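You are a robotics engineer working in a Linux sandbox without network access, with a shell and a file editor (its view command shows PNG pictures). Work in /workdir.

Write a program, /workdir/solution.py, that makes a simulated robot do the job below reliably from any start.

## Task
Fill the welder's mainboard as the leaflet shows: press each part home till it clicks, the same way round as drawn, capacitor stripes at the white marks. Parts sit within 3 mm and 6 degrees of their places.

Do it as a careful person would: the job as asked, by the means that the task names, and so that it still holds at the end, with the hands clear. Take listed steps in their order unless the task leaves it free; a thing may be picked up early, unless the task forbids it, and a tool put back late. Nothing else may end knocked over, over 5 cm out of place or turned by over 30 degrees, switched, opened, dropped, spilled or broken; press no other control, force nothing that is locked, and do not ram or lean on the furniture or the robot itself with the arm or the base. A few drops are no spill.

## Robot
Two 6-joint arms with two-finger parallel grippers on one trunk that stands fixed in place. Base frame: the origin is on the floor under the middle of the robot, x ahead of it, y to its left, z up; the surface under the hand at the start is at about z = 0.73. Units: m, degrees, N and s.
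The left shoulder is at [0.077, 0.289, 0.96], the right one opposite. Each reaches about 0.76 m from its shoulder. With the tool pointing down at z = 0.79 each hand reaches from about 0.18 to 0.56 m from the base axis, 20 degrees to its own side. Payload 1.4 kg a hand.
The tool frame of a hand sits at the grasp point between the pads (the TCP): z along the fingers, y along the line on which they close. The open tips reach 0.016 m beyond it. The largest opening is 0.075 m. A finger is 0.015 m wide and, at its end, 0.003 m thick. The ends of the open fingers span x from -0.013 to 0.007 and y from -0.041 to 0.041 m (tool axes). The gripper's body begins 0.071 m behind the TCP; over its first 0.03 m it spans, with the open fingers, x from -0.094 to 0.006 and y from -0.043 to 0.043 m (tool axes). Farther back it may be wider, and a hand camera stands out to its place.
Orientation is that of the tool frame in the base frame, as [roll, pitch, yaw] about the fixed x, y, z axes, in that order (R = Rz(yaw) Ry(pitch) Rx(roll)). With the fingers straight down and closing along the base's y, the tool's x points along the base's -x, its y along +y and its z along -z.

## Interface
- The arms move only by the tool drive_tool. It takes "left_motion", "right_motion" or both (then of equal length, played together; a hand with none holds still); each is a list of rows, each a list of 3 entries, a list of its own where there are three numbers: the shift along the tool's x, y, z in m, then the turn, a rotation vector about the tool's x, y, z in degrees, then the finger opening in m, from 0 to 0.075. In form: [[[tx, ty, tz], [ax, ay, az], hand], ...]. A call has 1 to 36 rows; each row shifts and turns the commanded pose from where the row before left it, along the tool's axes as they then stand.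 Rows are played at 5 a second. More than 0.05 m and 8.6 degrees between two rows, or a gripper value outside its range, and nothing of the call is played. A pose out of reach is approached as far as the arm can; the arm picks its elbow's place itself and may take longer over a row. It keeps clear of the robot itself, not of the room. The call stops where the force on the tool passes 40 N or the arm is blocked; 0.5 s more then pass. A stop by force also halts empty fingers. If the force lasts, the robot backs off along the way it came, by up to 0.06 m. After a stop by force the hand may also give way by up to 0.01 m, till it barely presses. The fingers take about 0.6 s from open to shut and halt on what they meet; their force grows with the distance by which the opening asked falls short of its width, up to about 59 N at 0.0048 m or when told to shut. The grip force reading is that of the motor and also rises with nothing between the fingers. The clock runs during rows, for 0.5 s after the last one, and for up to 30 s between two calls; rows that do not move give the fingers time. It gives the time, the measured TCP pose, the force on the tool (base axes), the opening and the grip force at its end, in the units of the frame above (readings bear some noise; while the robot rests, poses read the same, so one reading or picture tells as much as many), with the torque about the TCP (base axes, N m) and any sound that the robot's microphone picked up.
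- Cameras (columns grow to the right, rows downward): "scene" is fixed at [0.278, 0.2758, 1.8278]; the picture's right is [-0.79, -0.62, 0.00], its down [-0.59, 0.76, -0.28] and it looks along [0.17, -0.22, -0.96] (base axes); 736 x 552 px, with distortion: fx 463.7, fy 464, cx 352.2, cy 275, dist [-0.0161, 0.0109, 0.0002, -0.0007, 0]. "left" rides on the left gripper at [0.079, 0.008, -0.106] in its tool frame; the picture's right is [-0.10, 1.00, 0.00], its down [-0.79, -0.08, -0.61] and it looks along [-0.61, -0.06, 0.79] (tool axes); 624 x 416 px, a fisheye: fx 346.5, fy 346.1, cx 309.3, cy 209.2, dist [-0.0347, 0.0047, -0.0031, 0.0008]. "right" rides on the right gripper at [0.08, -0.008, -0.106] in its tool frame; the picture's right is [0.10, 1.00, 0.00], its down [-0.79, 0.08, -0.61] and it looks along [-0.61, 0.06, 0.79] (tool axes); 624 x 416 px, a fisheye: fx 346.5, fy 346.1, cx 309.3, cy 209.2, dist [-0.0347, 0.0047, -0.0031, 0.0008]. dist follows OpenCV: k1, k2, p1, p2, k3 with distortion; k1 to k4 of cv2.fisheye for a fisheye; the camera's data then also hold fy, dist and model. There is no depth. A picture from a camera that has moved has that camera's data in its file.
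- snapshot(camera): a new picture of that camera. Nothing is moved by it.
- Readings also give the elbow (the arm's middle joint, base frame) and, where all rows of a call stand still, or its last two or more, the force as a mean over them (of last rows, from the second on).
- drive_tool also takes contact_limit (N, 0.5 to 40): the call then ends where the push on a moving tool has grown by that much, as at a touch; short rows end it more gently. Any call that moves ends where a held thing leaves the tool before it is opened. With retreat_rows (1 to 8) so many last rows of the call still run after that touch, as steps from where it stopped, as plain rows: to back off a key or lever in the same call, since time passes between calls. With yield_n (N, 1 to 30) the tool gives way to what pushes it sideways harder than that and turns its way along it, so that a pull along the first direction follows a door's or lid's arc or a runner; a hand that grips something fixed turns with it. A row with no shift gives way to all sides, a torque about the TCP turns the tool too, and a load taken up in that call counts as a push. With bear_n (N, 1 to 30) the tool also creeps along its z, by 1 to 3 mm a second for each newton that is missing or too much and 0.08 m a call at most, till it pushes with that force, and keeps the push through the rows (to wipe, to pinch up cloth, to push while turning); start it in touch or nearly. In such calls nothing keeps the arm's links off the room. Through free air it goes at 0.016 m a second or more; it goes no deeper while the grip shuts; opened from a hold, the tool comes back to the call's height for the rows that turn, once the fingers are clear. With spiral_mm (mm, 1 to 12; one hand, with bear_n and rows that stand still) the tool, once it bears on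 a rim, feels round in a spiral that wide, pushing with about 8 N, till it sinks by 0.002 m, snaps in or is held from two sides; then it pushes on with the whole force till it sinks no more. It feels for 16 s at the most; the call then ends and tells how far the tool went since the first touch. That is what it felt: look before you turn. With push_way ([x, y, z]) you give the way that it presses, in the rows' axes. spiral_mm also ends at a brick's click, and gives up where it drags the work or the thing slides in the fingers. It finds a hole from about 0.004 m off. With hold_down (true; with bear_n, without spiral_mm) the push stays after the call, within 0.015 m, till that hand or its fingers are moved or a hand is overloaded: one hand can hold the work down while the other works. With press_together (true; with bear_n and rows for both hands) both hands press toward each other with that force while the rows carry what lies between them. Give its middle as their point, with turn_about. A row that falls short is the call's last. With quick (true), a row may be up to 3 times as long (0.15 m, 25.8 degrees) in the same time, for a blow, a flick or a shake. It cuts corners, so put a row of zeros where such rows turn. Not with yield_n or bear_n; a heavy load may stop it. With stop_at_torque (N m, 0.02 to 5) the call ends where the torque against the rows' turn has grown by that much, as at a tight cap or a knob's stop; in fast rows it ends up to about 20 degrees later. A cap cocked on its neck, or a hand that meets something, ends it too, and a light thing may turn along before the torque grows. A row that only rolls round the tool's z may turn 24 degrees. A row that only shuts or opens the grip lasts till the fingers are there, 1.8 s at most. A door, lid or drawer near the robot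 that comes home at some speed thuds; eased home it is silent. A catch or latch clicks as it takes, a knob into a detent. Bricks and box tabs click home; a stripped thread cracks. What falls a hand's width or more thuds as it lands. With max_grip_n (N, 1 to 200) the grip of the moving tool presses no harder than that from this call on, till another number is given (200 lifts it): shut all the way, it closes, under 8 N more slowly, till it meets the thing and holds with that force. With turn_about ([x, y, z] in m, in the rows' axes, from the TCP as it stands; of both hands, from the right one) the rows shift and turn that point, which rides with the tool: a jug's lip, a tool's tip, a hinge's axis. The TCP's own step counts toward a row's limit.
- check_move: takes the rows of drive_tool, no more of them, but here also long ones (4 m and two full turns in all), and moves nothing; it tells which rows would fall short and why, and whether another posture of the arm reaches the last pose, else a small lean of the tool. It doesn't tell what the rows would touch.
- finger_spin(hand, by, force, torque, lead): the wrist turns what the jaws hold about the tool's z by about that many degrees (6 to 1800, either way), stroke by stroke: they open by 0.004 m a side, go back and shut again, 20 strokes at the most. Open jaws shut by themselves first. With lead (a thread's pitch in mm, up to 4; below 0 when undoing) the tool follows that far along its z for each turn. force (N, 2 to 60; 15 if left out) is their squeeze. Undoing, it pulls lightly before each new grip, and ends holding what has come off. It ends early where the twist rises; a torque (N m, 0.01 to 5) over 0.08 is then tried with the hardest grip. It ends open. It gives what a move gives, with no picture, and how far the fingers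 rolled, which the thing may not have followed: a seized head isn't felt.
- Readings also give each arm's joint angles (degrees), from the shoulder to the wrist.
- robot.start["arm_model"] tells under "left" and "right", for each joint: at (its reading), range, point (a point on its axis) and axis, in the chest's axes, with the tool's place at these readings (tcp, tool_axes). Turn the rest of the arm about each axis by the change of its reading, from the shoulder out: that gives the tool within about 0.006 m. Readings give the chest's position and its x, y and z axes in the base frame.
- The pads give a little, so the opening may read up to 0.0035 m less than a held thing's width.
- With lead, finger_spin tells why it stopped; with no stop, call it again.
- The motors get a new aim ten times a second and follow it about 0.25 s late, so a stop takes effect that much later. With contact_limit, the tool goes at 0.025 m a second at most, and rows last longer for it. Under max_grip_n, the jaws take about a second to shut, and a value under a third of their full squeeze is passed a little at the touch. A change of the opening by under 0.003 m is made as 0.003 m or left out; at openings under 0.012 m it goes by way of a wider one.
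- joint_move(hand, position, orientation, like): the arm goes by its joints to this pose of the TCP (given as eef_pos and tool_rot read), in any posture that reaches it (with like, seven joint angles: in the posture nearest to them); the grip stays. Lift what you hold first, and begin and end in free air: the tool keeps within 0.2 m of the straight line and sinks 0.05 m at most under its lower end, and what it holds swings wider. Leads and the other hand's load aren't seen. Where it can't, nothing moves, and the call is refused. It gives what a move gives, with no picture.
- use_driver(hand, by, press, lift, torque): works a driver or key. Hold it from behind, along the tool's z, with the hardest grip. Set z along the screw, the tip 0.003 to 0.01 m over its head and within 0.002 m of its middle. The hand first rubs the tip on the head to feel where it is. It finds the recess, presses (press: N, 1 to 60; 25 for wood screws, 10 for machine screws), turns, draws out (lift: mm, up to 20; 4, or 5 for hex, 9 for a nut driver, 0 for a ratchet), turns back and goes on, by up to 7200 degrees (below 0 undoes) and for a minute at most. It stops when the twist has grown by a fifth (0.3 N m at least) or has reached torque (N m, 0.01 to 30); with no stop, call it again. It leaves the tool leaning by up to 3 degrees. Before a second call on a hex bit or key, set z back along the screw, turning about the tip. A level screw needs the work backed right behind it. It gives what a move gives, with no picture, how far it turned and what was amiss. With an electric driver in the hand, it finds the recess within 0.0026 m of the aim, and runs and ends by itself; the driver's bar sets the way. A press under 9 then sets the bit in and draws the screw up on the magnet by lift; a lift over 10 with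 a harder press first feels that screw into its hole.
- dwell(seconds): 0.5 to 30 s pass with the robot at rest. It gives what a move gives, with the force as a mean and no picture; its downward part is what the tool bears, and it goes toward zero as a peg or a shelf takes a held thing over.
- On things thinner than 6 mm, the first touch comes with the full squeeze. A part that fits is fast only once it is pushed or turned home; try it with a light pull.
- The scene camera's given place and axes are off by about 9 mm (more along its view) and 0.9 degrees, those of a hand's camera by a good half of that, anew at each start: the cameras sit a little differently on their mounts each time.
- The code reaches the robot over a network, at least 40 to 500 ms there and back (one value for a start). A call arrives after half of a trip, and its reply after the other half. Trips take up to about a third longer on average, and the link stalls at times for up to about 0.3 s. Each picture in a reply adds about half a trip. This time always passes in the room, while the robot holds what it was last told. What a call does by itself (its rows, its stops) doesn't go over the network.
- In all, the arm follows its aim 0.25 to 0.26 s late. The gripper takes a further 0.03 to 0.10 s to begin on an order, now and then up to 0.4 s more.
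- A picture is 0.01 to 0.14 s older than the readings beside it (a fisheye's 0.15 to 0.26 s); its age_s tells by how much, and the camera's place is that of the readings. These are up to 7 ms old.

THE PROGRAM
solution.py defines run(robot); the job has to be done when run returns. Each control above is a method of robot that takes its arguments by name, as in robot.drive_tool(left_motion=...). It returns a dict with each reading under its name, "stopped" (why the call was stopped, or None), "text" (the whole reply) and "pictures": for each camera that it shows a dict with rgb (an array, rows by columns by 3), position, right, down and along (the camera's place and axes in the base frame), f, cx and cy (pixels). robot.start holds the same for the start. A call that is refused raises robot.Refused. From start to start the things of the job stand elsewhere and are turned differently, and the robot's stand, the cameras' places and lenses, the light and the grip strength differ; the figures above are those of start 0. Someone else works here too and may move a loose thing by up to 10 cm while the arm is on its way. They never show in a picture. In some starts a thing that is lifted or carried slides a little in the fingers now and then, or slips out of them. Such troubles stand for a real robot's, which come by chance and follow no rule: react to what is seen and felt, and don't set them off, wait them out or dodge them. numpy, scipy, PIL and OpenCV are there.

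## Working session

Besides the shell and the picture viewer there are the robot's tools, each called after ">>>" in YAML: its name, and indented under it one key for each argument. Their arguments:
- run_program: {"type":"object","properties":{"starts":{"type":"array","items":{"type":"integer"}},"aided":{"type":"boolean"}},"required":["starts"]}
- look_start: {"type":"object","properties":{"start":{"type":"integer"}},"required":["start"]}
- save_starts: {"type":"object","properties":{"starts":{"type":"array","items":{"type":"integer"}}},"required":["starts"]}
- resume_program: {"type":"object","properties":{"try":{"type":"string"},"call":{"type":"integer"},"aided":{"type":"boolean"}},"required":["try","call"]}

Start 0 reads:
clock: 0.0
left_eef_pos: [0.3213, 0.0956, 0.9649]
left_tool_rot: [-179.8, 0.6, 179.3]
left_force: [-1.0, -0.3, -0.4]
left_ft_torque: [0.0, -0.04, -0.01]
left_opening: 0.075
left_finger_force: 0.1
left_joint angles: [33.9, 20.6, 0.0, 83.5, 75.3, 90.2, 33.2]
left_elbow: [0.1539, 0.2368, 1.2069]
right_eef_pos: [0.2566, -0.4732, 0.9606]
right_tool_rot: [179.6, 0.0, 179.2]
right_force: [-0.3, 0.5, 0.3]
right_ft_torque: [0.01, -0.02, -0.01]
right_opening: 0.075
right_finger_force: 0.0
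right_joint angles: [-36.0, 5.7, 0.0, 102.9, 71.5, 89.6, -35.3]
right_elbow: [0.097, -0.3269, 1.223]
chest position: [-0.0, 0.0001, 0.9599]
chest axes: [[1.0, -0.0004, 0.0], [0.0004, 1.0, 0.0], [0.0, 0.0, 1.0]]
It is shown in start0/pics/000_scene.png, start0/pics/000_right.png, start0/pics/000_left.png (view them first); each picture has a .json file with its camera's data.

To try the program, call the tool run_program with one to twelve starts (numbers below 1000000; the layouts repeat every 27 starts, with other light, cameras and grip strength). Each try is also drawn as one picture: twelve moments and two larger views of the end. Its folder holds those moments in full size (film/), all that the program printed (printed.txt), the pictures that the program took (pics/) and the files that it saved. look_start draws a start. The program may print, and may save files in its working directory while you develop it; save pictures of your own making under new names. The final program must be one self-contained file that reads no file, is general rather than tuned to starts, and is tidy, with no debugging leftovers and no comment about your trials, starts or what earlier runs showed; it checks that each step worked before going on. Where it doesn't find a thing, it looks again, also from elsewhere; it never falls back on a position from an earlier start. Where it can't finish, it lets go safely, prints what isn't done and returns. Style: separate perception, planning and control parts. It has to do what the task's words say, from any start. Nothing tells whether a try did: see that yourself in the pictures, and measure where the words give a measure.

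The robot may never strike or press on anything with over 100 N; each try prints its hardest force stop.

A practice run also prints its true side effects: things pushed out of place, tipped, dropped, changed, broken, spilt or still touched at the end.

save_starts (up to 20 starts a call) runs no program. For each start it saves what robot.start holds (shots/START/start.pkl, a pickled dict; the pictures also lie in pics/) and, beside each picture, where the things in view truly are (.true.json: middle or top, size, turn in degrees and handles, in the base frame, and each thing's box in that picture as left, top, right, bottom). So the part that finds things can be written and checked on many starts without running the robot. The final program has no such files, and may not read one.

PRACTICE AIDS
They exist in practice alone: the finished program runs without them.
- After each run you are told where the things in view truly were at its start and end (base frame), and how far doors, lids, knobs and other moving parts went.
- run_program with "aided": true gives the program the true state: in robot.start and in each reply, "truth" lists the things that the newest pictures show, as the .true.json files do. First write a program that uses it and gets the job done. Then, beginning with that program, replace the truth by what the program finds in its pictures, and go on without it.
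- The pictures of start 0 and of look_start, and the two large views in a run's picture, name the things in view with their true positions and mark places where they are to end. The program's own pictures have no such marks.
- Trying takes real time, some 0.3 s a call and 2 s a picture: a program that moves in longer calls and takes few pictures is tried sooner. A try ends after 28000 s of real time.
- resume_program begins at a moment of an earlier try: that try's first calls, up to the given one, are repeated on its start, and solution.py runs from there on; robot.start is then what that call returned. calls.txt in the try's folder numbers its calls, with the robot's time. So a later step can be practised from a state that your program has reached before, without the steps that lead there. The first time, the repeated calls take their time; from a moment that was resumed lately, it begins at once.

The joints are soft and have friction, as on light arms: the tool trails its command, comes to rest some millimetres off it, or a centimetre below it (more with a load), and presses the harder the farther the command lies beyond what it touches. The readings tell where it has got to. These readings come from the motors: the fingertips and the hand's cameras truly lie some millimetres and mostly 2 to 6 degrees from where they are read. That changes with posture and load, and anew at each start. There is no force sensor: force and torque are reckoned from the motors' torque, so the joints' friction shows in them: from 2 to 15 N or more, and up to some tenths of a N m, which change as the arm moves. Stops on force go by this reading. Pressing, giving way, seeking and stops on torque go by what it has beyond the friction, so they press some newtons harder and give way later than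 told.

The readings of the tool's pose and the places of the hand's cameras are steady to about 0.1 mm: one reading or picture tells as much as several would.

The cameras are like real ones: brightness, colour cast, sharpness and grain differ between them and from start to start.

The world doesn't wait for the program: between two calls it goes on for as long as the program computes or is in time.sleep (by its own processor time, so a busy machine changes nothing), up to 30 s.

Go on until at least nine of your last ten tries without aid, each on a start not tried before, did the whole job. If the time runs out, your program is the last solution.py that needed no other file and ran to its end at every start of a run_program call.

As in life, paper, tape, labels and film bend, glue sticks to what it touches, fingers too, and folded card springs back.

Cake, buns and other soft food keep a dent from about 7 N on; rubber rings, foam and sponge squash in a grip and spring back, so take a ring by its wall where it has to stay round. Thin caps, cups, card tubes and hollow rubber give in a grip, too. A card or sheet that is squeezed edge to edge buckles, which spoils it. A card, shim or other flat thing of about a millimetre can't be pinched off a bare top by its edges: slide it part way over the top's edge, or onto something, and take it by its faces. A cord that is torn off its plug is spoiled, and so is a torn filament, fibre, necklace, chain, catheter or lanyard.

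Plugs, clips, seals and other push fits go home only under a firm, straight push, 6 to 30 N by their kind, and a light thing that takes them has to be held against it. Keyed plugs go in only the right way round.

```bash
cd /workdir; ls -laR . | head -50; cat start0/pics/*.json; nproc; free -g; python3 -c "import cv2, scipy, numpy; print(cv2.__version__, scipy.__version__, numpy.__version__)"; pip list 2>/dev/null
```

```text
.:
total 16
drwxr-xr-x  4 agent agent 4096 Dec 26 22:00 .
drwxr-xr-x 22 root  root  4096 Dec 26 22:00 ..
drwxr-xr-x  2 agent agent 4096 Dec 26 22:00 pics
drwxr-xr-x  3 agent agent 4096 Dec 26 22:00 start0

./pics:
total 8
drwxr-xr-x 2 agent agent 4096 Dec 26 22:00 .
drwxr-xr-x 4 agent agent 4096 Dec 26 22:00 ..

./start0:
total 12
drwxr-xr-x 3 agent agent 4096 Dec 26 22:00 .
drwxr-xr-x 4 agent agent 4096 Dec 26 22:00 ..
drwxr-xr-x 2 agent agent 4096 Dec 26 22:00 pics

./start0/pics:
total 1276
drwxr-xr-x 2 agent agent   4096 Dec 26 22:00 .
drwxr-xr-x 3 agent agent   4096 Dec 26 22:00 ..
-rw-r--r-- 1 agent agent    276 Jan  1  1970 000_left.json
-rw-r--r-- 1 agent agent 401270 Jan  1  1970 000_left.png
-rw-r--r-- 1 agent agent    275 Jan  1  1970 000_right.json
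-rw-r--r-- 1 agent agent 331349 Jan  1  1970 000_right.png
-rw-r--r-- 1 agent agent    277 Jan  1  1970 000_scene.json
-rw-r--r-- 1 agent agent 552938 Jan  1  1970 000_scene.png
{"position": [0.2412, 0.1054, 1.0703], "right": [0.1086, 0.9941, -0.0016], "down": [0.7801, -0.0843, 0.6199], "along": [0.6161, -0.0685, -0.7847], "f": 346.5, "cx": 309.3, "cy": 209.2, "fy": 346.1, "dist": [-0.0347, 0.0047, -0.0031, 0.0008], "model": "fisheye", "age_s": 0.25}{"position": [0.1766, -0.4805, 1.0671], "right": [-0.0854, 0.9964, 0.0078], "down": [0.788, 0.0627, 0.6125], "along": [0.6097, 0.0586, -0.7904], "f": 346.5, "cx": 309.3, "cy": 209.2, "fy": 346.1, "dist": [-0.0347, 0.0047, -0.0031, 0.0008], "model": "fisheye", "age_s": 0.233}{"position": [0.278, 0.2758, 1.8278], "right": [-0.7865, -0.6176, 0.0], "down": [-0.5933, 0.7556, -0.2776], "along": [0.1714, -0.2183, -0.9607], "f": 463.7, "cx": 352.2, "cy": 275.0, "fy": 464.0, "dist": [-0.0161, 0.0109, 0.0002, -0.0007, 0], "model": "radial", "age_s": 0.081}2
               total        used        free      shared  buff/cache   available
Mem:               3           0           3           0           0           3
Swap:              0           0           0
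4.12.0 1.16.1 2.3.5
```

View /workdir/start0/pics/000_scene.png

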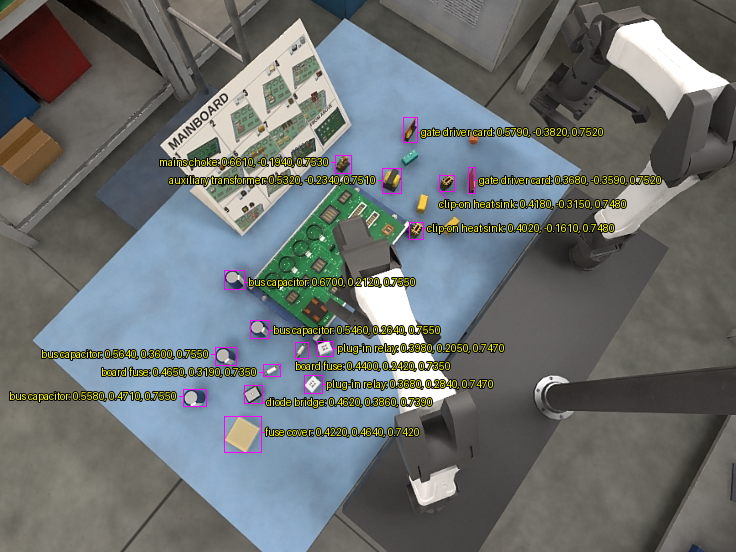

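View /workdir/start0/pics/000_right.png

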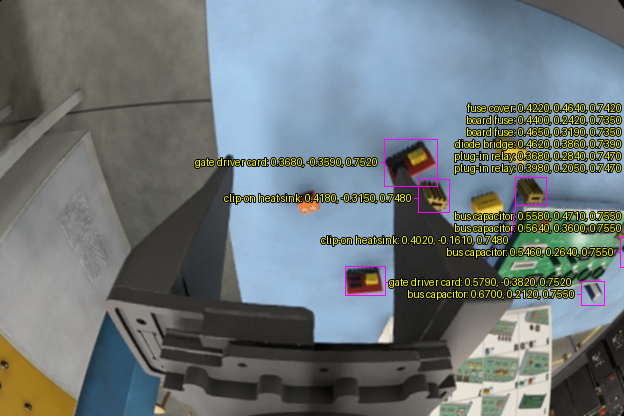

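View /workdir/start0/pics/000_left.png

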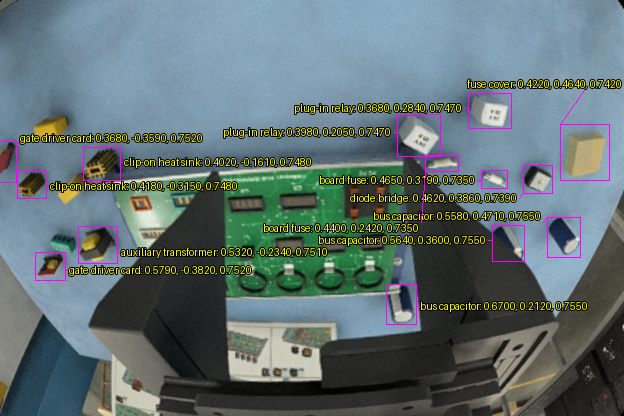

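>>> save_starts:
  starts: [0,1,2,3,4,5,6,7,8,9,10,11,12,13,14,15,16,17,18,19]

```text
shots/0: start.pkl, pics/000_scene.true.json, pics/000_right.true.json, pics/000_left.true.json
shots/1: start.pkl, pics/000_scene.true.json, pics/000_right.true.json, pics/000_left.true.json
shots/2: start.pkl, pics/000_scene.true.json, pics/000_right.true.json, pics/000_left.true.json
shots/3: start.pkl, pics/000_scene.true.json, pics/000_right.true.json, pics/000_left.true.json
shots/4: start.pkl, pics/000_scene.true.json, pics/000_right.true.json, pics/000_left.true.json
shots/5: start.pkl, pics/000_scene.true.json, pics/000_right.true.json, pics/000_left.true.json
shots/6: start.pkl, pics/000_scene.true.json, pics/000_right.true.json, pics/000_left.true.json
shots/7: start.pkl, pics/000_scene.true.json, pics/000_right.true.json, pics/000_left.true.json
shots/8: start.pkl, pics/000_scene.true.json, pics/000_right.true.json, pics/000_left.true.json
shots/9: start.pkl, pics/000_scene.true.json, pics/000_right.true.json, pics/000_left.true.json
shots/10: start.pkl, pics/000_scene.true.json, pics/000_right.true.json, pics/000_left.true.json
shots/11: start.pkl, pics/000_scene.true.json, pics/000_right.true.json, pics/000_left.true.json
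shots/12: start.pkl, pics/000_scene.true.json, pics/000_right.true.json, pics/000_left.true.json
shots/13: start.pkl, pics/000_scene.true.json, pics/000_right.true.json, pics/000_left.true.json
shots/14: start.pkl, pics/000_scene.true.json, pics/000_right.true.json, pics/000_left.true.json
shots/15: start.pkl, pics/000_scene.true.json, pics/000_right.true.json, pics/000_left.true.json
shots/16: start.pkl, pics/000_scene.true.json, pics/000_right.true.json, pics/000_left.true.json
shots/17: start.pkl, pics/000_scene.true.json, pics/000_right.true.json, pics/000_left.true.json
shots/18: start.pkl, pics/000_scene.true.json, pics/000_right.true.json, pics/000_left.true.json
shots/19: start.pkl, pics/000_scene.true.json, pics/000_right.true.json, pics/000_left.true.json
```

>>> look_start:
  start: 1

```text
clock: 0.0
left_eef_pos: [0.271, 0.4483, 0.9838]
left_tool_rot: [179.5, -1.1, -179.3]
left_force: [1.2, 0.0, 0.4]
left_ft_torque: [-0.02, -0.01, 0.02]
left_opening: 0.0749
left_finger_force: 0.0
left_joint angles: [-29.8, 5.6, 0.0, 98.0, 77.1, 90.9, -29.1]
left_elbow: [0.1001, 0.323, 1.2229]
right_eef_pos: [0.2503, -0.4738, 0.9614]
right_tool_rot: [179.7, -1.0, 179.2]
right_force: [0.7, 0.3, -0.9]
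right_ft_torque: [-0.02, 0.01, 0.0]
right_opening: 0.0749
right_finger_force: 0.2
right_joint angles: [-36.5, 5.4, 0.0, 103.3, 72.3, 90.3, -35.7]
right_elbow: [0.0961, -0.3271, 1.2231]
chest position: [0.0, 0.0001, 0.9602]
chest axes: [[1.0, -0.0004, 0.0], [0.0004, 1.0, 0.0], [0.0, 0.0, 1.0]]
pictures: runs/002_start1/pics/000_scene.png, runs/002_start1/pics/000_right.png, runs/002_start1/pics/000_left.png
```

```bash
cd /workdir; ls -R shots/0; cat shots/0/pics/000_scene.true.json; echo; python3 -c "
import pickle
d=pickle.load(open('shots/0/start.pkl','rb'))
for k,v in d.items():
    if k!='pictures': print(k,':',v)
    else:
        for c,p in v.items(): print(c,{a:(b if a!='rgb' else b.shape) for a,b in p.items()})
"
```

```text
shots/0:
pics
start.pkl

shots/0/pics:
000_left.json
000_left.png
000_left.true.json
000_right.json
000_right.png
000_right.true.json
000_scene.json
000_scene.png
000_scene.true.json
{"time_s": 0.0, "things": [{"name": "bus capacitor", "centre": [0.546, 0.264, 0.755], "size": [0.035, 0.035, 0.05], "yaw": -77.0, "tilt": 0, "foot_top_z": [0.73, 0.78], "box": [250, 320, 269, 338]}, {"name": "bus capacitor", "centre": [0.67, 0.212, 0.755], "size": [0.035, 0.035, 0.05], "yaw": -53.0, "tilt": 0, "foot_top_z": [0.73, 0.78], "box": [224, 270, 244, 289]}, {"name": "bus capacitor", "centre": [0.564, 0.36, 0.755], "size": [0.035, 0.035, 0.05], "yaw": -100.0, "tilt": 0, "foot_top_z": [0.73, 0.78], "box": [215, 347, 236, 365]}, {"name": "bus capacitor", "centre": [0.558, 0.471, 0.755], "size": [0.035, 0.035, 0.05], "yaw": -115.0, "tilt": 0, "foot_top_z": [0.73, 0.78], "box": [183, 389, 206, 406]}, {"name": "auxiliary transformer", "centre": [0.532, -0.234, 0.751], "size": [0.044, 0.036, 0.043], "yaw": -78.0, "tilt": 0, "foot_top_z": [0.73, 0.773], "box":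 [382, 168, 401, 193]}, {"name": "mains choke", "centre": [0.661, -0.194, 0.753], "size": [0.037, 0.022, 0.046], "yaw": -91.0, "tilt": 0, "foot_top_z": [0.73, 0.775], "box": [335, 155, 351, 173]}, {"name": "plug-in relay", "centre": [0.398, 0.205, 0.747], "size": [0.03, 0.024, 0.034], "yaw": -120.0, "tilt": 0, "foot_top_z": [0.73, 0.764], "box": [317, 341, 333, 356]}, {"name": "plug-in relay", "centre": [0.368, 0.284, 0.747], "size": [0.03, 0.024, 0.034], "yaw": -96.0, "tilt": 0, "foot_top_z": [0.73, 0.764], "box": [304, 375, 322, 393]}, {"name": "diode bridge", "centre": [0.462, 0.386, 0.739], "size": [0.034, 0.028, 0.019], "yaw": -110.0, "tilt": 0, "foot_top_z": [0.73, 0.749], "box": [244, 385, 262, 403]}, {"name": "clip-on heat sink", "centre": [0.402, -0.161, 0.748], "size": [0.032, 0.02, 0.036], "yaw": -86.0, "tilt": 0, "foot_top_z": [0.73, 0.766], "box": [409, 222, 423, 239]}, {"name": "clip-on heat sink", "centre": [0.418, -0.315, 0.748], "size": [0.032, 0.02, 0.036], "yaw": -100.0, "tilt": 0, "foot_top_z": [0.73, 0.766], "box": [439, 175, 454, 191]}, {"name": "gate driver card", "centre": [0.368, -0.359, 0.752], "size": [0.054, 0.013, 0.044], "yaw": -54.0, "tilt": 0, "foot_top_z": [0.73, 0.774], "box": [468, 167, 475, 193]}, {"name": "gate driver card", "centre": [0.579, -0.382, 0.752], "size": [0.054, 0.013, 0.044], "yaw": -83.0, "tilt": 0, "foot_top_z": [0.73, 0.774], "box": [403, 117, 417, 142]}, {"name": "board fuse", "centre": [0.465, 0.319, 0.735], "size": [0.038, 0.01, 0.01], "yaw": -112.0, "tilt": 0, "foot_top_z": [0.73, 0.74], "box": [263, 364, 280, 376]}, {"name": "board fuse", "centre": [0.44, 0.242, 0.735], "size": [0.038, 0.01, 0.01], "yaw": -84.0, "tilt": 0, "foot_top_z": [0.73, 0.74], "box": [295, 342, 308, 358]}, {"name": "fuse cover", "centre": [0.422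, 0.464, 0.742], "size": [0.056, 0.054, 0.024], "yaw": -81.0, "tilt": 0, "foot_top_z": [0.73, 0.753], "box": [224, 416, 261, 452]}]}
stopped : None
text : clock: 0.0
left_eef_pos: [0.3213, 0.0956, 0.9649]
left_tool_rot: [-179.8, 0.6, 179.3]
left_force: [-1.0, -0.3, -0.4]
left_ft_torque: [0.0, -0.04, -0.01]
left_opening: 0.075
left_finger_force: 0.1
left_joint angles: [33.9, 20.6, 0.0, 83.5, 75.3, 90.2, 33.2]
left_elbow: [0.1539, 0.2368, 1.2069]
right_eef_pos: [0.2566, -0.4732, 0.9606]
right_tool_rot: [179.6, 0.0, 179.2]
right_force: [-0.3, 0.5, 0.3]
right_ft_torque: [0.01, -0.02, -0.01]
right_opening: 0.075
right_finger_force: 0.0
right_joint angles: [-36.0, 5.7, 0.0, 102.9, 71.5, 89.6, -35.3]
right_elbow: [0.097, -0.3269, 1.223]
chest position: [-0.0, 0.0001, 0.9599]
chest axes: [[1.0, -0.0004, 0.0], [0.0004, 1.0, 0.0], [0.0, 0.0, 1.0]]
clock : 0.0
left_eef_pos : [0.3213, 0.0956, 0.9649]
left_tool_rot : [-179.8, 0.6, 179.3]
left_force : [-1.0, -0.3, -0.4]
left_ft_torque : [0.0, -0.04, -0.01]
left_opening : 0.075
left_finger_force : 0.1
left_joint angles : [33.9, 20.6, 0.0, 83.5, 75.3, 90.2, 33.2]
left_elbow : [0.1539, 0.2368, 1.2069]
right_eef_pos : [0.2566, -0.4732, 0.9606]
right_tool_rot : [179.6, 0.0, 179.2]
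right_force : [-0.3, 0.5, 0.3]
right_ft_torque : [0.01, -0.02, -0.01]
right_opening : 0.075
right_finger_force : 0.0
right_joint angles : [-36.0, 5.7, 0.0, 102.9, 71.5, 89.6, -35.3]
right_elbow : [0.097, -0.3269, 1.223]
chest position : [-0.0, 0.0001, 0.9599]
chest axes : [[1.0, -0.0004, 0.0], [0.0004, 1.0, 0.0], [0.0, 0.0, 1.0]]
scene {'position': array([0.278 , 0.2758, 1.8278]), 'right': array([-0.7865, -0.6176,  0.    ]), 'down': array([-0.5933,  0.7556, -0.2776]), 'along': array([ 0.1714, -0.2183, -0.9607]), 'f': 463.7, 'cx': 352.2, 'cy': 275.0, 'fy': 464.0, 'dist': array([-0.0161,  0.0109,  0.0002, -0.0007,  0.    ]), 'model': 'radial', 'age_s': 0.081, 'rgb': (552, 736, 3)}
right {'position': array([ 0.1766, -0.4805,  1.0671]), 'right': array([-0.0854,  0.9964,  0.0078]), 'down': array([0.788 , 0.0627, 0.6125]), 'along': array([ 0.6097,  0.0586, -0.7904]), 'f': 346.5, 'cx': 309.3, 'cy': 209.2, 'fy': 346.1, 'dist': array([-0.0347,  0.0047, -0.0031,  0.0008]), 'model': 'fisheye', 'age_s': 0.233, 'rgb': (416, 624, 3)}
left {'position': array([0.2412, 0.1054, 1.0703]), 'right': array([ 0.1086,  0.9941, -0.0016]), 'down': array([ 0.7801, -0.0843,  0.6199]), 'along': array([ 0.6161, -0.0685, -0.7847]), 'f': 346.5, 'cx': 309.3, 'cy': 209.2, 'fy': 346.1, 'dist': array([-0.0347,  0.0047, -0.0031,  0.0008]), 'model': 'fisheye', 'age_s': 0.25, 'rgb': (416, 624, 3)}
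arm_model : {'left': {'at': [33.92, 20.61, 0.0, 83.51, 75.3, 90.16, 33.24], 'range': [[-148.0, 173.0], [-88.0, 118.0], [0.0, 0.0], [2.0, 175.0], [-88.0, 88.0], [2.0, 178.0], [-118.0, 118.0]], 'point': [[0.06, 0.3, -0.0409], [0.0766, 0.2888, 0.0], [0.0766, 0.2888, 0.0], [0.1537, 0.2369, 0.2471], [0.363, 0.0962, 0.2455], [0.3964, 0.0737, 0.1719], [0.364, 0.0957, 0.1362]], 'axis': [[0.0, 0.0, -1.0], [0.5581, 0.8298, 0.0], [0.0, 0.0, 0.0], [0.5581, 0.8298, 0.0], [0.5581, 0.8298, 0.0], [0.8297, -0.5581, 0.01], [-0.0098, 0.0033, 0.9999]], 'slides': [False, False, False, False, False, False, False], 'tcp': [0.3213, 0.0958, 0.0048], 'tool_axes': [[-0.9999, 0.0119, -0.0099], [0.0119, 0.9999, -0.0031], [0.0098, -0.0033, -0.9999]]}, 'right': {'at': [-36.02, 5.74, 0.0, 102.95, 71.54, 89.64, -35.25], 'range': [[-148.0, 173.0], [-88.0, 118.0], [0.0, 0.0], [2.0, 175.0], [-88.0, 88.0], [2.0, 178.0], [-118.0, 118.0]], 'point': [[0.06, -0.3, -0.0409], [0.0762, -0.3117, 0.0], [0.0762, -0.3117, 0.0], [0.0975, -0.3273, 0.2627], [0.3008, -0.475, 0.241], [0.3325, -0.4981, 0.1669], [0.3006, -0.4746, 0.1317]], 'axis': [[0.0, 0.0, 1.0], [0.588, 0.8088, 0.0], [0.0, 0.0, 0.0], [0.588, 0.8088, 0.0], [0.588, 0.8088, 0.0], [-0.8088, 0.588, 0.004], [0.0004, 0.0074, -1.0]], 'slides': [False, False, False, False, False, False, False], 'tcp': [0.2566, -0.4731, 0.0007], 'tool_axes': [[-0.9999, 0.0133, -0.0003], [0.0133, 0.9999, 0.0074], [0.0004, 0.0074, -1.0]]}}
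```

View /workdir/runs/002_start1/pics/000_scene.png

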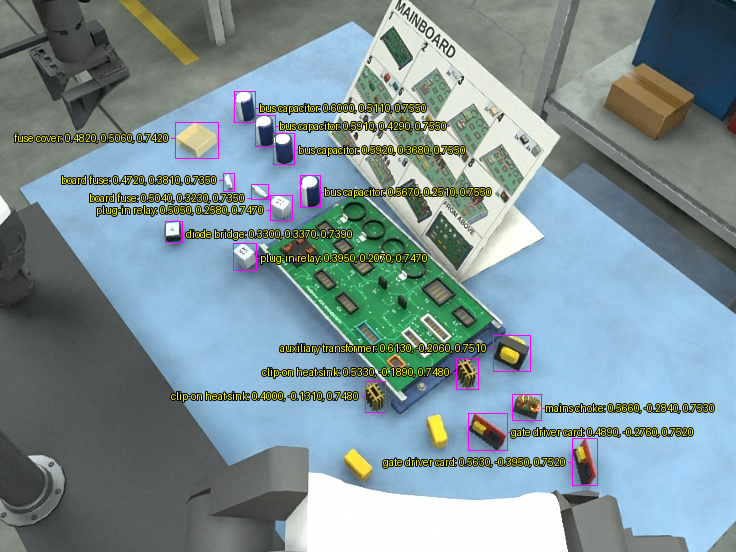

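```bash
cd /workdir; python3 -c "
import cv2, numpy as np, json
for g in range(2):
    ims=[cv2.imread(f'shots/{i}/pics/000_scene.png') for i in range(g*6,g*6+6)]
    print([i.shape for i in ims])
    cv2.imwrite(f'/tmp/m{g}.png',np.vstack([np.hstack(ims[:3]),np.hstack(ims[3:])]))
for i in range(20):
    j=json.load(open(f'shots/{i}/pics/000_scene.json')); print(i,j['position'],j['along'],j['f'])
for i in range(20):
    j=json.load(open(f'shots/{i}/pics/000_left.json')); print(i,j['position'],j['f'],j['cx'],j['cy'],j['dist'],cv2.imread(f'shots/{i}/pics/000_left.png').shape)
import collections
for i in range(20):
  for c in ['scene','left','right']:
    j=json.load(open(f'shots/{i}/pics/000_{c}.true.json')); print(i,c,dict(collections.Counter(t['name'] for t in j['things'])))
"
```

```text
[(552, 736, 3), (552, 736, 3), (552, 736, 3), (552, 736, 3), (552, 736, 3), (552, 736, 3)]
[(552, 736, 3), (552, 736, 3), (552, 736, 3), (552, 736, 3), (552, 736, 3), (552, 736, 3)]
0 [0.278, 0.2758, 1.8278] [0.1714, -0.2183, -0.9607] 463.7
1 [0.0897, -0.4752, 1.743] [0.356, 0.4416, -0.8236] 723.9
2 [-0.0826, 0.6583, 1.9689] [0.3577, -0.4443, -0.8214] 718.8
3 [-0.1658, -0.8575, 2.2749] [0.3019, 0.5058, -0.8081] 743.8
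4 [0.2261, -0.4817, 1.7029] [0.1864, 0.4496, -0.8736] 493.8
5 [0.433, 0.8705, 1.4455] [0.0226, -0.7638, -0.645] 528.1
6 [-0.2255, -0.7589, 1.7631] [0.466, 0.5515, -0.6919] 743.8
7 [0.1892, -0.0563, 1.8429] [0.2348, 0.0924, -0.9676] 576.2
8 [0.1281, -1.0272, 1.6531] [0.2789, 0.7245, -0.6303] 743.8
9 [-0.2693, -0.8128, 2.1823] [0.4323, 0.4664, -0.7717] 743.8
10 [-0.2123, -0.6281, 1.8327] [0.4688, 0.4773, -0.7432] 743.8
11 [-0.6259, -0.6982, 2.0347] [0.6208, 0.3777, -0.687] 743.8
12 [-0.0057, 1.1098, 1.5629] [0.3747, -0.747, -0.5491] 743.8
13 [0.0741, 0.7727, 1.4052] [0.4317, -0.6556, -0.6196] 552.1
14 [0.2787, 0.6442, 1.6356] [0.1759, -0.5496, -0.8167] 505.6
15 [0.4279, -0.7972, 1.4344] [0.0457, 0.749, -0.661] 568.2
16 [-0.0958, -0.5937, 1.9363] [0.3795, 0.4386, -0.8146] 743.8
17 [-0.2094, 1.0377, 2.1784] [0.3633, -0.5694, -0.7374] 743.8
18 [-0.3771, 0.8234, 2.253] [0.4595, -0.4257, -0.7795] 743.8
19 [0.2393, 0.1676, 1.9033] [0.1999, -0.1608, -0.9665] 660.8
0 [0.2412, 0.1054, 1.0703] 346.5 309.3 209.2 [-0.0347, 0.0047, -0.0031, 0.0008] (416, 624, 3)
1 [0.1932, 0.4537, 1.0917] 346.5 309.3 209.2 [-0.0347, 0.0047, -0.0031, 0.0008] (416, 624, 3)
2 [0.2309, 0.1287, 1.0725] 346.5 309.3 209.2 [-0.0347, 0.0047, -0.0031, 0.0008] (416, 624, 3)
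3 [0.1904, 0.462, 1.0691] 346.5 309.3 209.2 [-0.0347, 0.0047, -0.0031, 0.0008] (416, 624, 3)
4 [0.1904, 0.4651, 1.0688] 346.5 309.3 209.2 [-0.0347, 0.0047, -0.0031, 0.0008] (416, 624, 3)
5 [0.2381, 0.1086, 1.0711] 346.5 309.3 209.2 [-0.0347, 0.0047, -0.0031, 0.0008] (416, 624, 3)
6 [0.2243, 0.1451, 1.1064] 346.5 309.3 209.2 [-0.0347, 0.0047, -0.0031, 0.0008] (416, 624, 3)
7 [0.1847, 0.4652, 1.1] 346.5 309.3 209.2 [-0.0347, 0.0047, -0.0031, 0.0008] (416, 624, 3)
8 [0.1895, 0.4652, 1.0664] 346.5 309.3 209.2 [-0.0347, 0.0047, -0.0031, 0.0008] (416, 624, 3)
9 [0.1931, 0.4565, 1.0697] 346.5 309.3 209.2 [-0.0347, 0.0047, -0.0031, 0.0008] (416, 624, 3)
10 [0.1896, 0.4599, 1.0697] 346.5 309.3 209.2 [-0.0347, 0.0047, -0.0031, 0.0008] (416, 624, 3)
11 [0.2223, 0.1535, 1.1203] 346.5 309.3 209.2 [-0.0347, 0.0047, -0.0031, 0.0008] (416, 624, 3)
12 [0.2332, 0.1169, 1.0722] 346.5 309.3 209.2 [-0.0347, 0.0047, -0.0031, 0.0008] (416, 624, 3)
13 [0.2264, 0.143, 1.0706] 346.5 309.3 209.2 [-0.0347, 0.0047, -0.0031, 0.0008] (416, 624, 3)
14 [0.1882, 0.461, 1.1164] 346.5 309.3 209.2 [-0.0347, 0.0047, -0.0031, 0.0008] (416, 624, 3)
15 [0.2175, 0.1618, 1.1016] 346.5 309.3 209.2 [-0.0347, 0.0047, -0.0031, 0.0008] (416, 624, 3)
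16 [0.1853, 0.4649, 1.0702] 346.5 309.3 209.2 [-0.0347, 0.0047, -0.0031, 0.0008] (416, 624, 3)
17 [0.1969, 0.4544, 1.0688] 346.5 309.3 209.2 [-0.0347, 0.0047, -0.0031, 0.0008] (416, 624, 3)
18 [0.2427, 0.0965, 1.0717] 346.5 309.3 209.2 [-0.0347, 0.0047, -0.0031, 0.0008] (416, 624, 3)
19 [0.1863, 0.0667, 1.0731] 346.5 309.3 209.2 [-0.0347, 0.0047, -0.0031, 0.0008] (416, 624, 3)
0 scene {'bus capacitor': 4, 'auxiliary transformer': 1, 'mains choke': 1, 'plug-in relay': 2, 'diode bridge': 1, 'clip-on heat sink': 2, 'gate driver card': 2, 'board fuse': 2, 'fuse cover': 1}
0 left {'bus capacitor': 4, 'auxiliary transformer': 1, 'mains choke': 1, 'plug-in relay': 2, 'diode bridge': 1, 'clip-on heat sink': 2, 'gate driver card': 2, 'board fuse': 2, 'fuse cover': 1}
0 right {'bus capacitor': 4, 'auxiliary transformer': 1, 'mains choke': 1, 'plug-in relay': 2, 'diode bridge': 1, 'clip-on heat sink': 2, 'gate driver card': 2, 'board fuse': 2, 'fuse cover': 1}
1 scene {'bus capacitor': 4, 'auxiliary transformer': 1, 'mains choke': 1, 'plug-in relay': 2, 'diode bridge': 1, 'clip-on heat sink': 2, 'gate driver card': 2, 'board fuse': 2, 'fuse cover': 1}
1 left {'bus capacitor': 4, 'auxiliary transformer': 1, 'mains choke': 1, 'plug-in relay': 2, 'diode bridge': 1, 'clip-on heat sink': 2, 'gate driver card': 2, 'board fuse': 2, 'fuse cover': 1}
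1 right {'bus capacitor': 4, 'auxiliary transformer': 1, 'mains choke': 1, 'plug-in relay': 2, 'diode bridge': 1, 'clip-on heat sink': 2, 'gate driver card': 2, 'board fuse': 2, 'fuse cover': 1}
2 scene {'bus capacitor': 4, 'mains choke': 1, 'plug-in relay': 2, 'diode bridge': 1, 'clip-on heat sink': 2, 'gate driver card': 2, 'board fuse': 2, 'fuse cover': 1, 'snubber capacitor': 1}
2 left {'bus capacitor': 4, 'mains choke': 1, 'plug-in relay': 2, 'diode bridge': 1, 'clip-on heat sink': 2, 'gate driver card': 2, 'board fuse': 2, 'fuse cover': 1, 'snubber capacitor': 1}
2 right {'bus capacitor': 4, 'mains choke': 1, 'plug-in relay': 2, 'diode bridge': 1, 'clip-on heat sink': 2, 'gate driver card': 2, 'board fuse': 2, 'fuse cover': 1, 'snubber capacitor': 1}
3 scene {'bus capacitor': 4, 'auxiliary transformer': 1, 'mains choke': 1, 'plug-in relay': 2, 'diode bridge': 1, 'clip-on heat sink': 2, 'gate driver card': 2, 'board fuse': 2, 'fuse cover': 1}
3 left {'bus capacitor': 4, 'auxiliary transformer': 1, 'mains choke': 1, 'plug-in relay': 2, 'diode bridge': 1, 'clip-on heat sink': 2, 'gate driver card': 2, 'board fuse': 2, 'fuse cover': 1}
3 right {'bus capacitor': 4, 'auxiliary transformer': 1, 'mains choke': 1, 'plug-in relay': 2, 'diode bridge': 1, 'clip-on heat sink': 2, 'gate driver card': 2, 'board fuse': 2, 'fuse cover': 1}
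4 scene {'bus capacitor': 4, 'auxiliary transformer': 1, 'mains choke': 1, 'plug-in relay': 2, 'diode bridge': 1, 'clip-on heat sink': 2, 'gate driver card': 2, 'board fuse': 2, 'fuse cover': 1}
4 left {'bus capacitor': 4, 'auxiliary transformer': 1, 'mains choke': 1, 'plug-in relay': 2, 'diode bridge': 1, 'clip-on heat sink': 2, 'gate driver card': 2, 'board fuse': 2, 'fuse cover': 1}
4 right {'bus capacitor': 4, 'auxiliary transformer': 1, 'mains choke': 1, 'plug-in relay': 2, 'diode bridge': 1, 'clip-on heat sink': 2, 'gate driver card': 2, 'board fuse': 2, 'fuse cover': 1}
5 scene {'bus capacitor': 4, 'auxiliary transformer': 1, 'mains choke': 1, 'plug-in relay': 2, 'diode bridge': 1, 'clip-on heat sink': 2, 'gate driver card': 2, 'board fuse': 2, 'fuse cover': 1}
5 left {'bus capacitor': 4, 'auxiliary transformer': 1, 'mains choke': 1, 'plug-in relay': 2, 'diode bridge': 1, 'clip-on heat sink': 2, 'gate driver card': 2, 'board fuse': 2, 'fuse cover': 1}
5 right {'bus capacitor': 4, 'auxiliary transformer': 1, 'mains choke': 1, 'plug-in relay': 2, 'diode bridge': 1, 'clip-on heat sink': 2, 'gate driver card': 2, 'board fuse': 2, 'fuse cover': 1}
6 scene {'bus capacitor': 4, 'auxiliary transformer': 1, 'mains choke': 1, 'plug-in relay': 2, 'diode bridge': 1, 'clip-on heat sink': 2, 'gate driver card': 2, 'board fuse': 2, 'fuse cover': 1}
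6 left {'bus capacitor': 4, 'auxiliary transformer': 1, 'mains choke': 1, 'plug-in relay': 2, 'diode bridge': 1, 'clip-on heat sink': 2, 'gate driver card': 2, 'board fuse': 2, 'fuse cover': 1}
6 right {'bus capacitor': 4, 'auxiliary transformer': 1, 'mains choke': 1, 'plug-in relay': 2, 'diode bridge': 1, 'clip-on heat sink': 2, 'gate driver card': 2, 'board fuse': 2, 'fuse cover': 1}
7 scene {'bus capacitor': 4, 'auxiliary transformer': 1, 'mains choke': 1, 'plug-in relay': 2, 'diode bridge': 1, 'clip-on heat sink': 2, 'gate driver card': 2, 'board fuse': 2, 'fuse cover': 1}
7 left {'bus capacitor': 4, 'auxiliary transformer': 1, 'mains choke': 1, 'plug-in relay': 2, 'diode bridge': 1, 'clip-on heat sink': 2, 'gate driver card': 2, 'board fuse': 2, 'fuse cover': 1}
7 right {'bus capacitor': 4, 'auxiliary transformer': 1, 'mains choke': 1, 'plug-in relay': 2, 'diode bridge': 1, 'clip-on heat sink': 2, 'gate driver card': 2, 'board fuse': 2, 'fuse cover': 1}
8 scene {'bus capacitor': 4, 'auxiliary transformer': 1, 'mains choke': 1, 'plug-in relay': 2, 'diode bridge': 1, 'clip-on heat sink': 2, 'gate driver card': 2, 'board fuse': 2, 'fuse cover': 1}
8 left {'bus capacitor': 4, 'auxiliary transformer': 1, 'mains choke': 1, 'plug-in relay': 2, 'diode bridge': 1, 'clip-on heat sink': 2, 'gate driver card': 2, 'board fuse': 2, 'fuse cover': 1}
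8 right {'bus capacitor': 4, 'auxiliary transformer': 1, 'mains choke': 1, 'plug-in relay': 2, 'diode bridge': 1, 'clip-on heat sink': 2, 'gate driver card': 2, 'board fuse': 2, 'fuse cover': 1}
9 scene {'bus capacitor': 4, 'auxiliary transformer': 1, 'mains choke': 1, 'plug-in relay': 2, 'diode bridge': 1, 'clip-on heat sink': 2, 'gate driver card': 2, 'board fuse': 2, 'fuse cover': 1}
9 left {'bus capacitor': 4, 'auxiliary transformer': 1, 'mains choke': 1, 'plug-in relay': 2, 'diode bridge': 1, 'clip-on heat sink': 2, 'gate driver card': 2, 'board fuse': 2, 'fuse cover': 1}
9 right {'bus capacitor': 4, 'auxiliary transformer': 1, 'mains choke': 1, 'plug-in relay': 2, 'diode bridge': 1, 'clip-on heat sink': 2, 'gate driver card': 2, 'board fuse': 2, 'fuse cover': 1}
10 scene {'bus capacitor': 4, 'auxiliary transformer': 1, 'mains choke': 1, 'plug-in relay': 2, 'diode bridge': 1, 'clip-on heat sink': 2, 'gate driver card': 2, 'board fuse': 2, 'fuse cover': 1}
10 left {'bus capacitor': 4, 'auxiliary transformer': 1, 'mains choke': 1, 'plug-in relay': 2, 'diode bridge': 1, 'clip-on heat sink': 2, 'gate driver card': 2, 'board fuse': 2, 'fuse cover': 1}
10 right {'bus capacitor': 4, 'auxiliary transformer': 1, 'mains choke': 1, 'plug-in relay': 2, 'diode bridge': 1, 'clip-on heat sink': 2, 'gate driver card': 2, 'board fuse': 2, 'fuse cover': 1}
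11 scene {'bus capacitor': 4, 'auxiliary transformer': 1, 'mains choke': 1, 'plug-in relay': 2, 'diode bridge': 1, 'clip-on heat sink': 2, 'gate driver card': 2, 'board fuse': 2, 'fuse cover': 1}
11 left {'bus capacitor': 4, 'auxiliary transformer': 1, 'mains choke': 1, 'plug-in relay': 2, 'diode bridge': 1, 'clip-on heat sink': 2, 'gate driver card': 2, 'board fuse': 2, 'fuse cover': 1}
11 right {'bus capacitor': 4, 'auxiliary transformer': 1, 'mains choke': 1, 'plug-in relay': 2, 'diode bridge': 1, 'clip-on heat sink': 2, 'gate driver card': 2, 'board fuse': 2, 'fuse cover': 1}
12 scene {'bus capacitor': 4, 'auxiliary transformer': 1, 'mains choke': 1, 'plug-in relay': 2, 'diode bridge': 1, 'clip-on heat sink': 2, 'gate driver card': 2, 'board fuse': 2, 'fuse cover': 1}
12 left {'bus capacitor': 4, 'auxiliary transformer': 1, 'mains choke': 1, 'plug-in relay': 2, 'diode bridge': 1, 'clip-on heat sink': 2, 'gate driver card': 2, 'board fuse': 2, 'fuse cover': 1}
12 right {'bus capacitor': 4, 'auxiliary transformer': 1, 'mains choke': 1, 'plug-in relay': 2, 'diode bridge': 1, 'clip-on heat sink': 2, 'gate driver card': 2, 'board fuse': 2, 'fuse cover': 1}
13 scene {'bus capacitor': 4, 'auxiliary transformer': 1, 'mains choke': 1, 'plug-in relay': 2, 'diode bridge': 1, 'clip-on heat sink': 2, 'gate driver card': 2, 'board fuse': 2, 'fuse cover': 1}
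13 left {'bus capacitor': 4, 'auxiliary transformer': 1, 'mains choke': 1, 'plug-in relay': 2, 'diode bridge': 1, 'clip-on heat sink': 2, 'gate driver card': 2, 'board fuse': 2, 'fuse cover': 1}
13 right {'bus capacitor': 4, 'auxiliary transformer': 1, 'mains choke': 1, 'plug-in relay': 2, 'diode bridge': 1, 'clip-on heat sink': 2, 'gate driver card': 2, 'board fuse': 2, 'fuse cover': 1}
14 scene {'bus capacitor': 4, 'auxiliary transformer': 1, 'mains choke': 1, 'plug-in relay': 2, 'diode bridge': 1, 'clip-on heat sink': 2, 'gate driver card': 2, 'board fuse': 2, 'fuse cover': 1}
14 left {'bus capacitor': 4, 'auxiliary transformer': 1, 'mains choke': 1, 'plug-in relay': 2, 'diode bridge': 1, 'clip-on heat sink': 2, 'gate driver card': 2, 'board fuse': 2, 'fuse cover': 1}
14 right {'bus capacitor': 4, 'auxiliary transformer': 1, 'mains choke': 1, 'plug-in relay': 2, 'diode bridge': 1, 'clip-on heat sink': 2, 'gate driver card': 2, 'board fuse': 2, 'fuse cover': 1}
15 scene {'bus capacitor': 4, 'auxiliary transformer': 1, 'mains choke': 1, 'plug-in relay': 2, 'diode bridge': 1, 'clip-on heat sink': 2, 'gate driver card': 2, 'board fuse': 2, 'fuse cover': 1}
15 left {'bus capacitor': 4, 'auxiliary transformer': 1, 'mains choke': 1, 'plug-in relay': 2, 'diode bridge': 1, 'clip-on heat sink': 2, 'gate driver card': 2, 'board fuse': 2, 'fuse cover': 1}
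15 right {'bus capacitor': 4, 'auxiliary transformer': 1, 'mains choke': 1, 'plug-in relay': 2, 'diode bridge': 1, 'clip-on heat sink': 2, 'gate driver card': 2, 'board fuse': 2, 'fuse cover': 1}
16 scene {'bus capacitor': 4, 'auxiliary transformer': 1, 'mains choke': 1, 'plug-in relay': 2, 'diode bridge': 1, 'clip-on heat sink': 2, 'gate driver card': 2, 'board fuse': 2, 'fuse cover': 1}
16 left {'bus capacitor': 4, 'auxiliary transformer': 1, 'mains choke': 1, 'plug-in relay': 2, 'diode bridge': 1, 'clip-on heat sink': 2, 'gate driver card': 2, 'board fuse': 2, 'fuse cover': 1}
16 right {'bus capacitor': 4, 'auxiliary transformer': 1, 'mains choke': 1, 'plug-in relay': 2, 'diode bridge': 1, 'clip-on heat sink': 2, 'gate driver card': 2, 'board fuse': 2, 'fuse cover': 1}
17 scene {'bus capacitor': 4, 'auxiliary transformer': 1, 'mains choke': 1, 'plug-in relay': 2, 'diode bridge': 1, 'clip-on heat sink': 2, 'gate driver card': 2, 'board fuse': 2, 'fuse cover': 1}
17 left {'bus capacitor': 4, 'auxiliary transformer': 1, 'mains choke': 1, 'plug-in relay': 2, 'diode bridge': 1, 'clip-on heat sink': 2, 'gate driver card': 2, 'board fuse': 2, 'fuse cover': 1}
17 right {'bus capacitor': 4, 'auxiliary transformer': 1, 'mains choke': 1, 'plug-in relay': 2, 'diode bridge': 1, 'clip-on heat sink': 2, 'gate driver card': 2, 'board fuse': 2, 'fuse cover': 1}
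18 scene {'bus capacitor': 4, 'auxiliary transformer': 1, 'mains choke': 1, 'plug-in relay': 2, 'diode bridge': 1, 'clip-on heat sink': 2, 'gate driver card': 2, 'board fuse': 2, 'fuse cover': 1}
18 left {'bus capacitor': 4, 'auxiliary transformer': 1, 'mains choke': 1, 'plug-in relay': 2, 'diode bridge': 1, 'clip-on heat sink': 2, 'gate driver card': 2, 'board fuse': 2, 'fuse cover': 1}
18 right {'bus capacitor': 4, 'auxiliary transformer': 1, 'mains choke': 1, 'plug-in relay': 2, 'diode bridge': 1, 'clip-on heat sink': 2, 'gate driver card': 2, 'board fuse': 2, 'fuse cover': 1}
19 scene {'bus capacitor': 4, 'auxiliary transformer': 1, 'mains choke': 1, 'plug-in relay': 2, 'diode bridge': 1, 'clip-on heat sink': 2, 'gate driver card': 2, 'board fuse': 2, 'fuse cover': 1}
19 left {'bus capacitor': 4, 'auxiliary transformer': 1, 'mains choke': 1, 'plug-in relay': 2, 'diode bridge': 1, 'clip-on heat sink': 2, 'gate driver card': 2, 'board fuse': 2, 'fuse cover': 1}
19 right {'bus capacitor': 4, 'auxiliary transformer': 1, 'mains choke': 1, 'plug-in relay': 2, 'diode bridge': 1, 'clip-on heat sink': 2, 'gate driver card': 2, 'board fuse': 2, 'fuse cover': 1}
```

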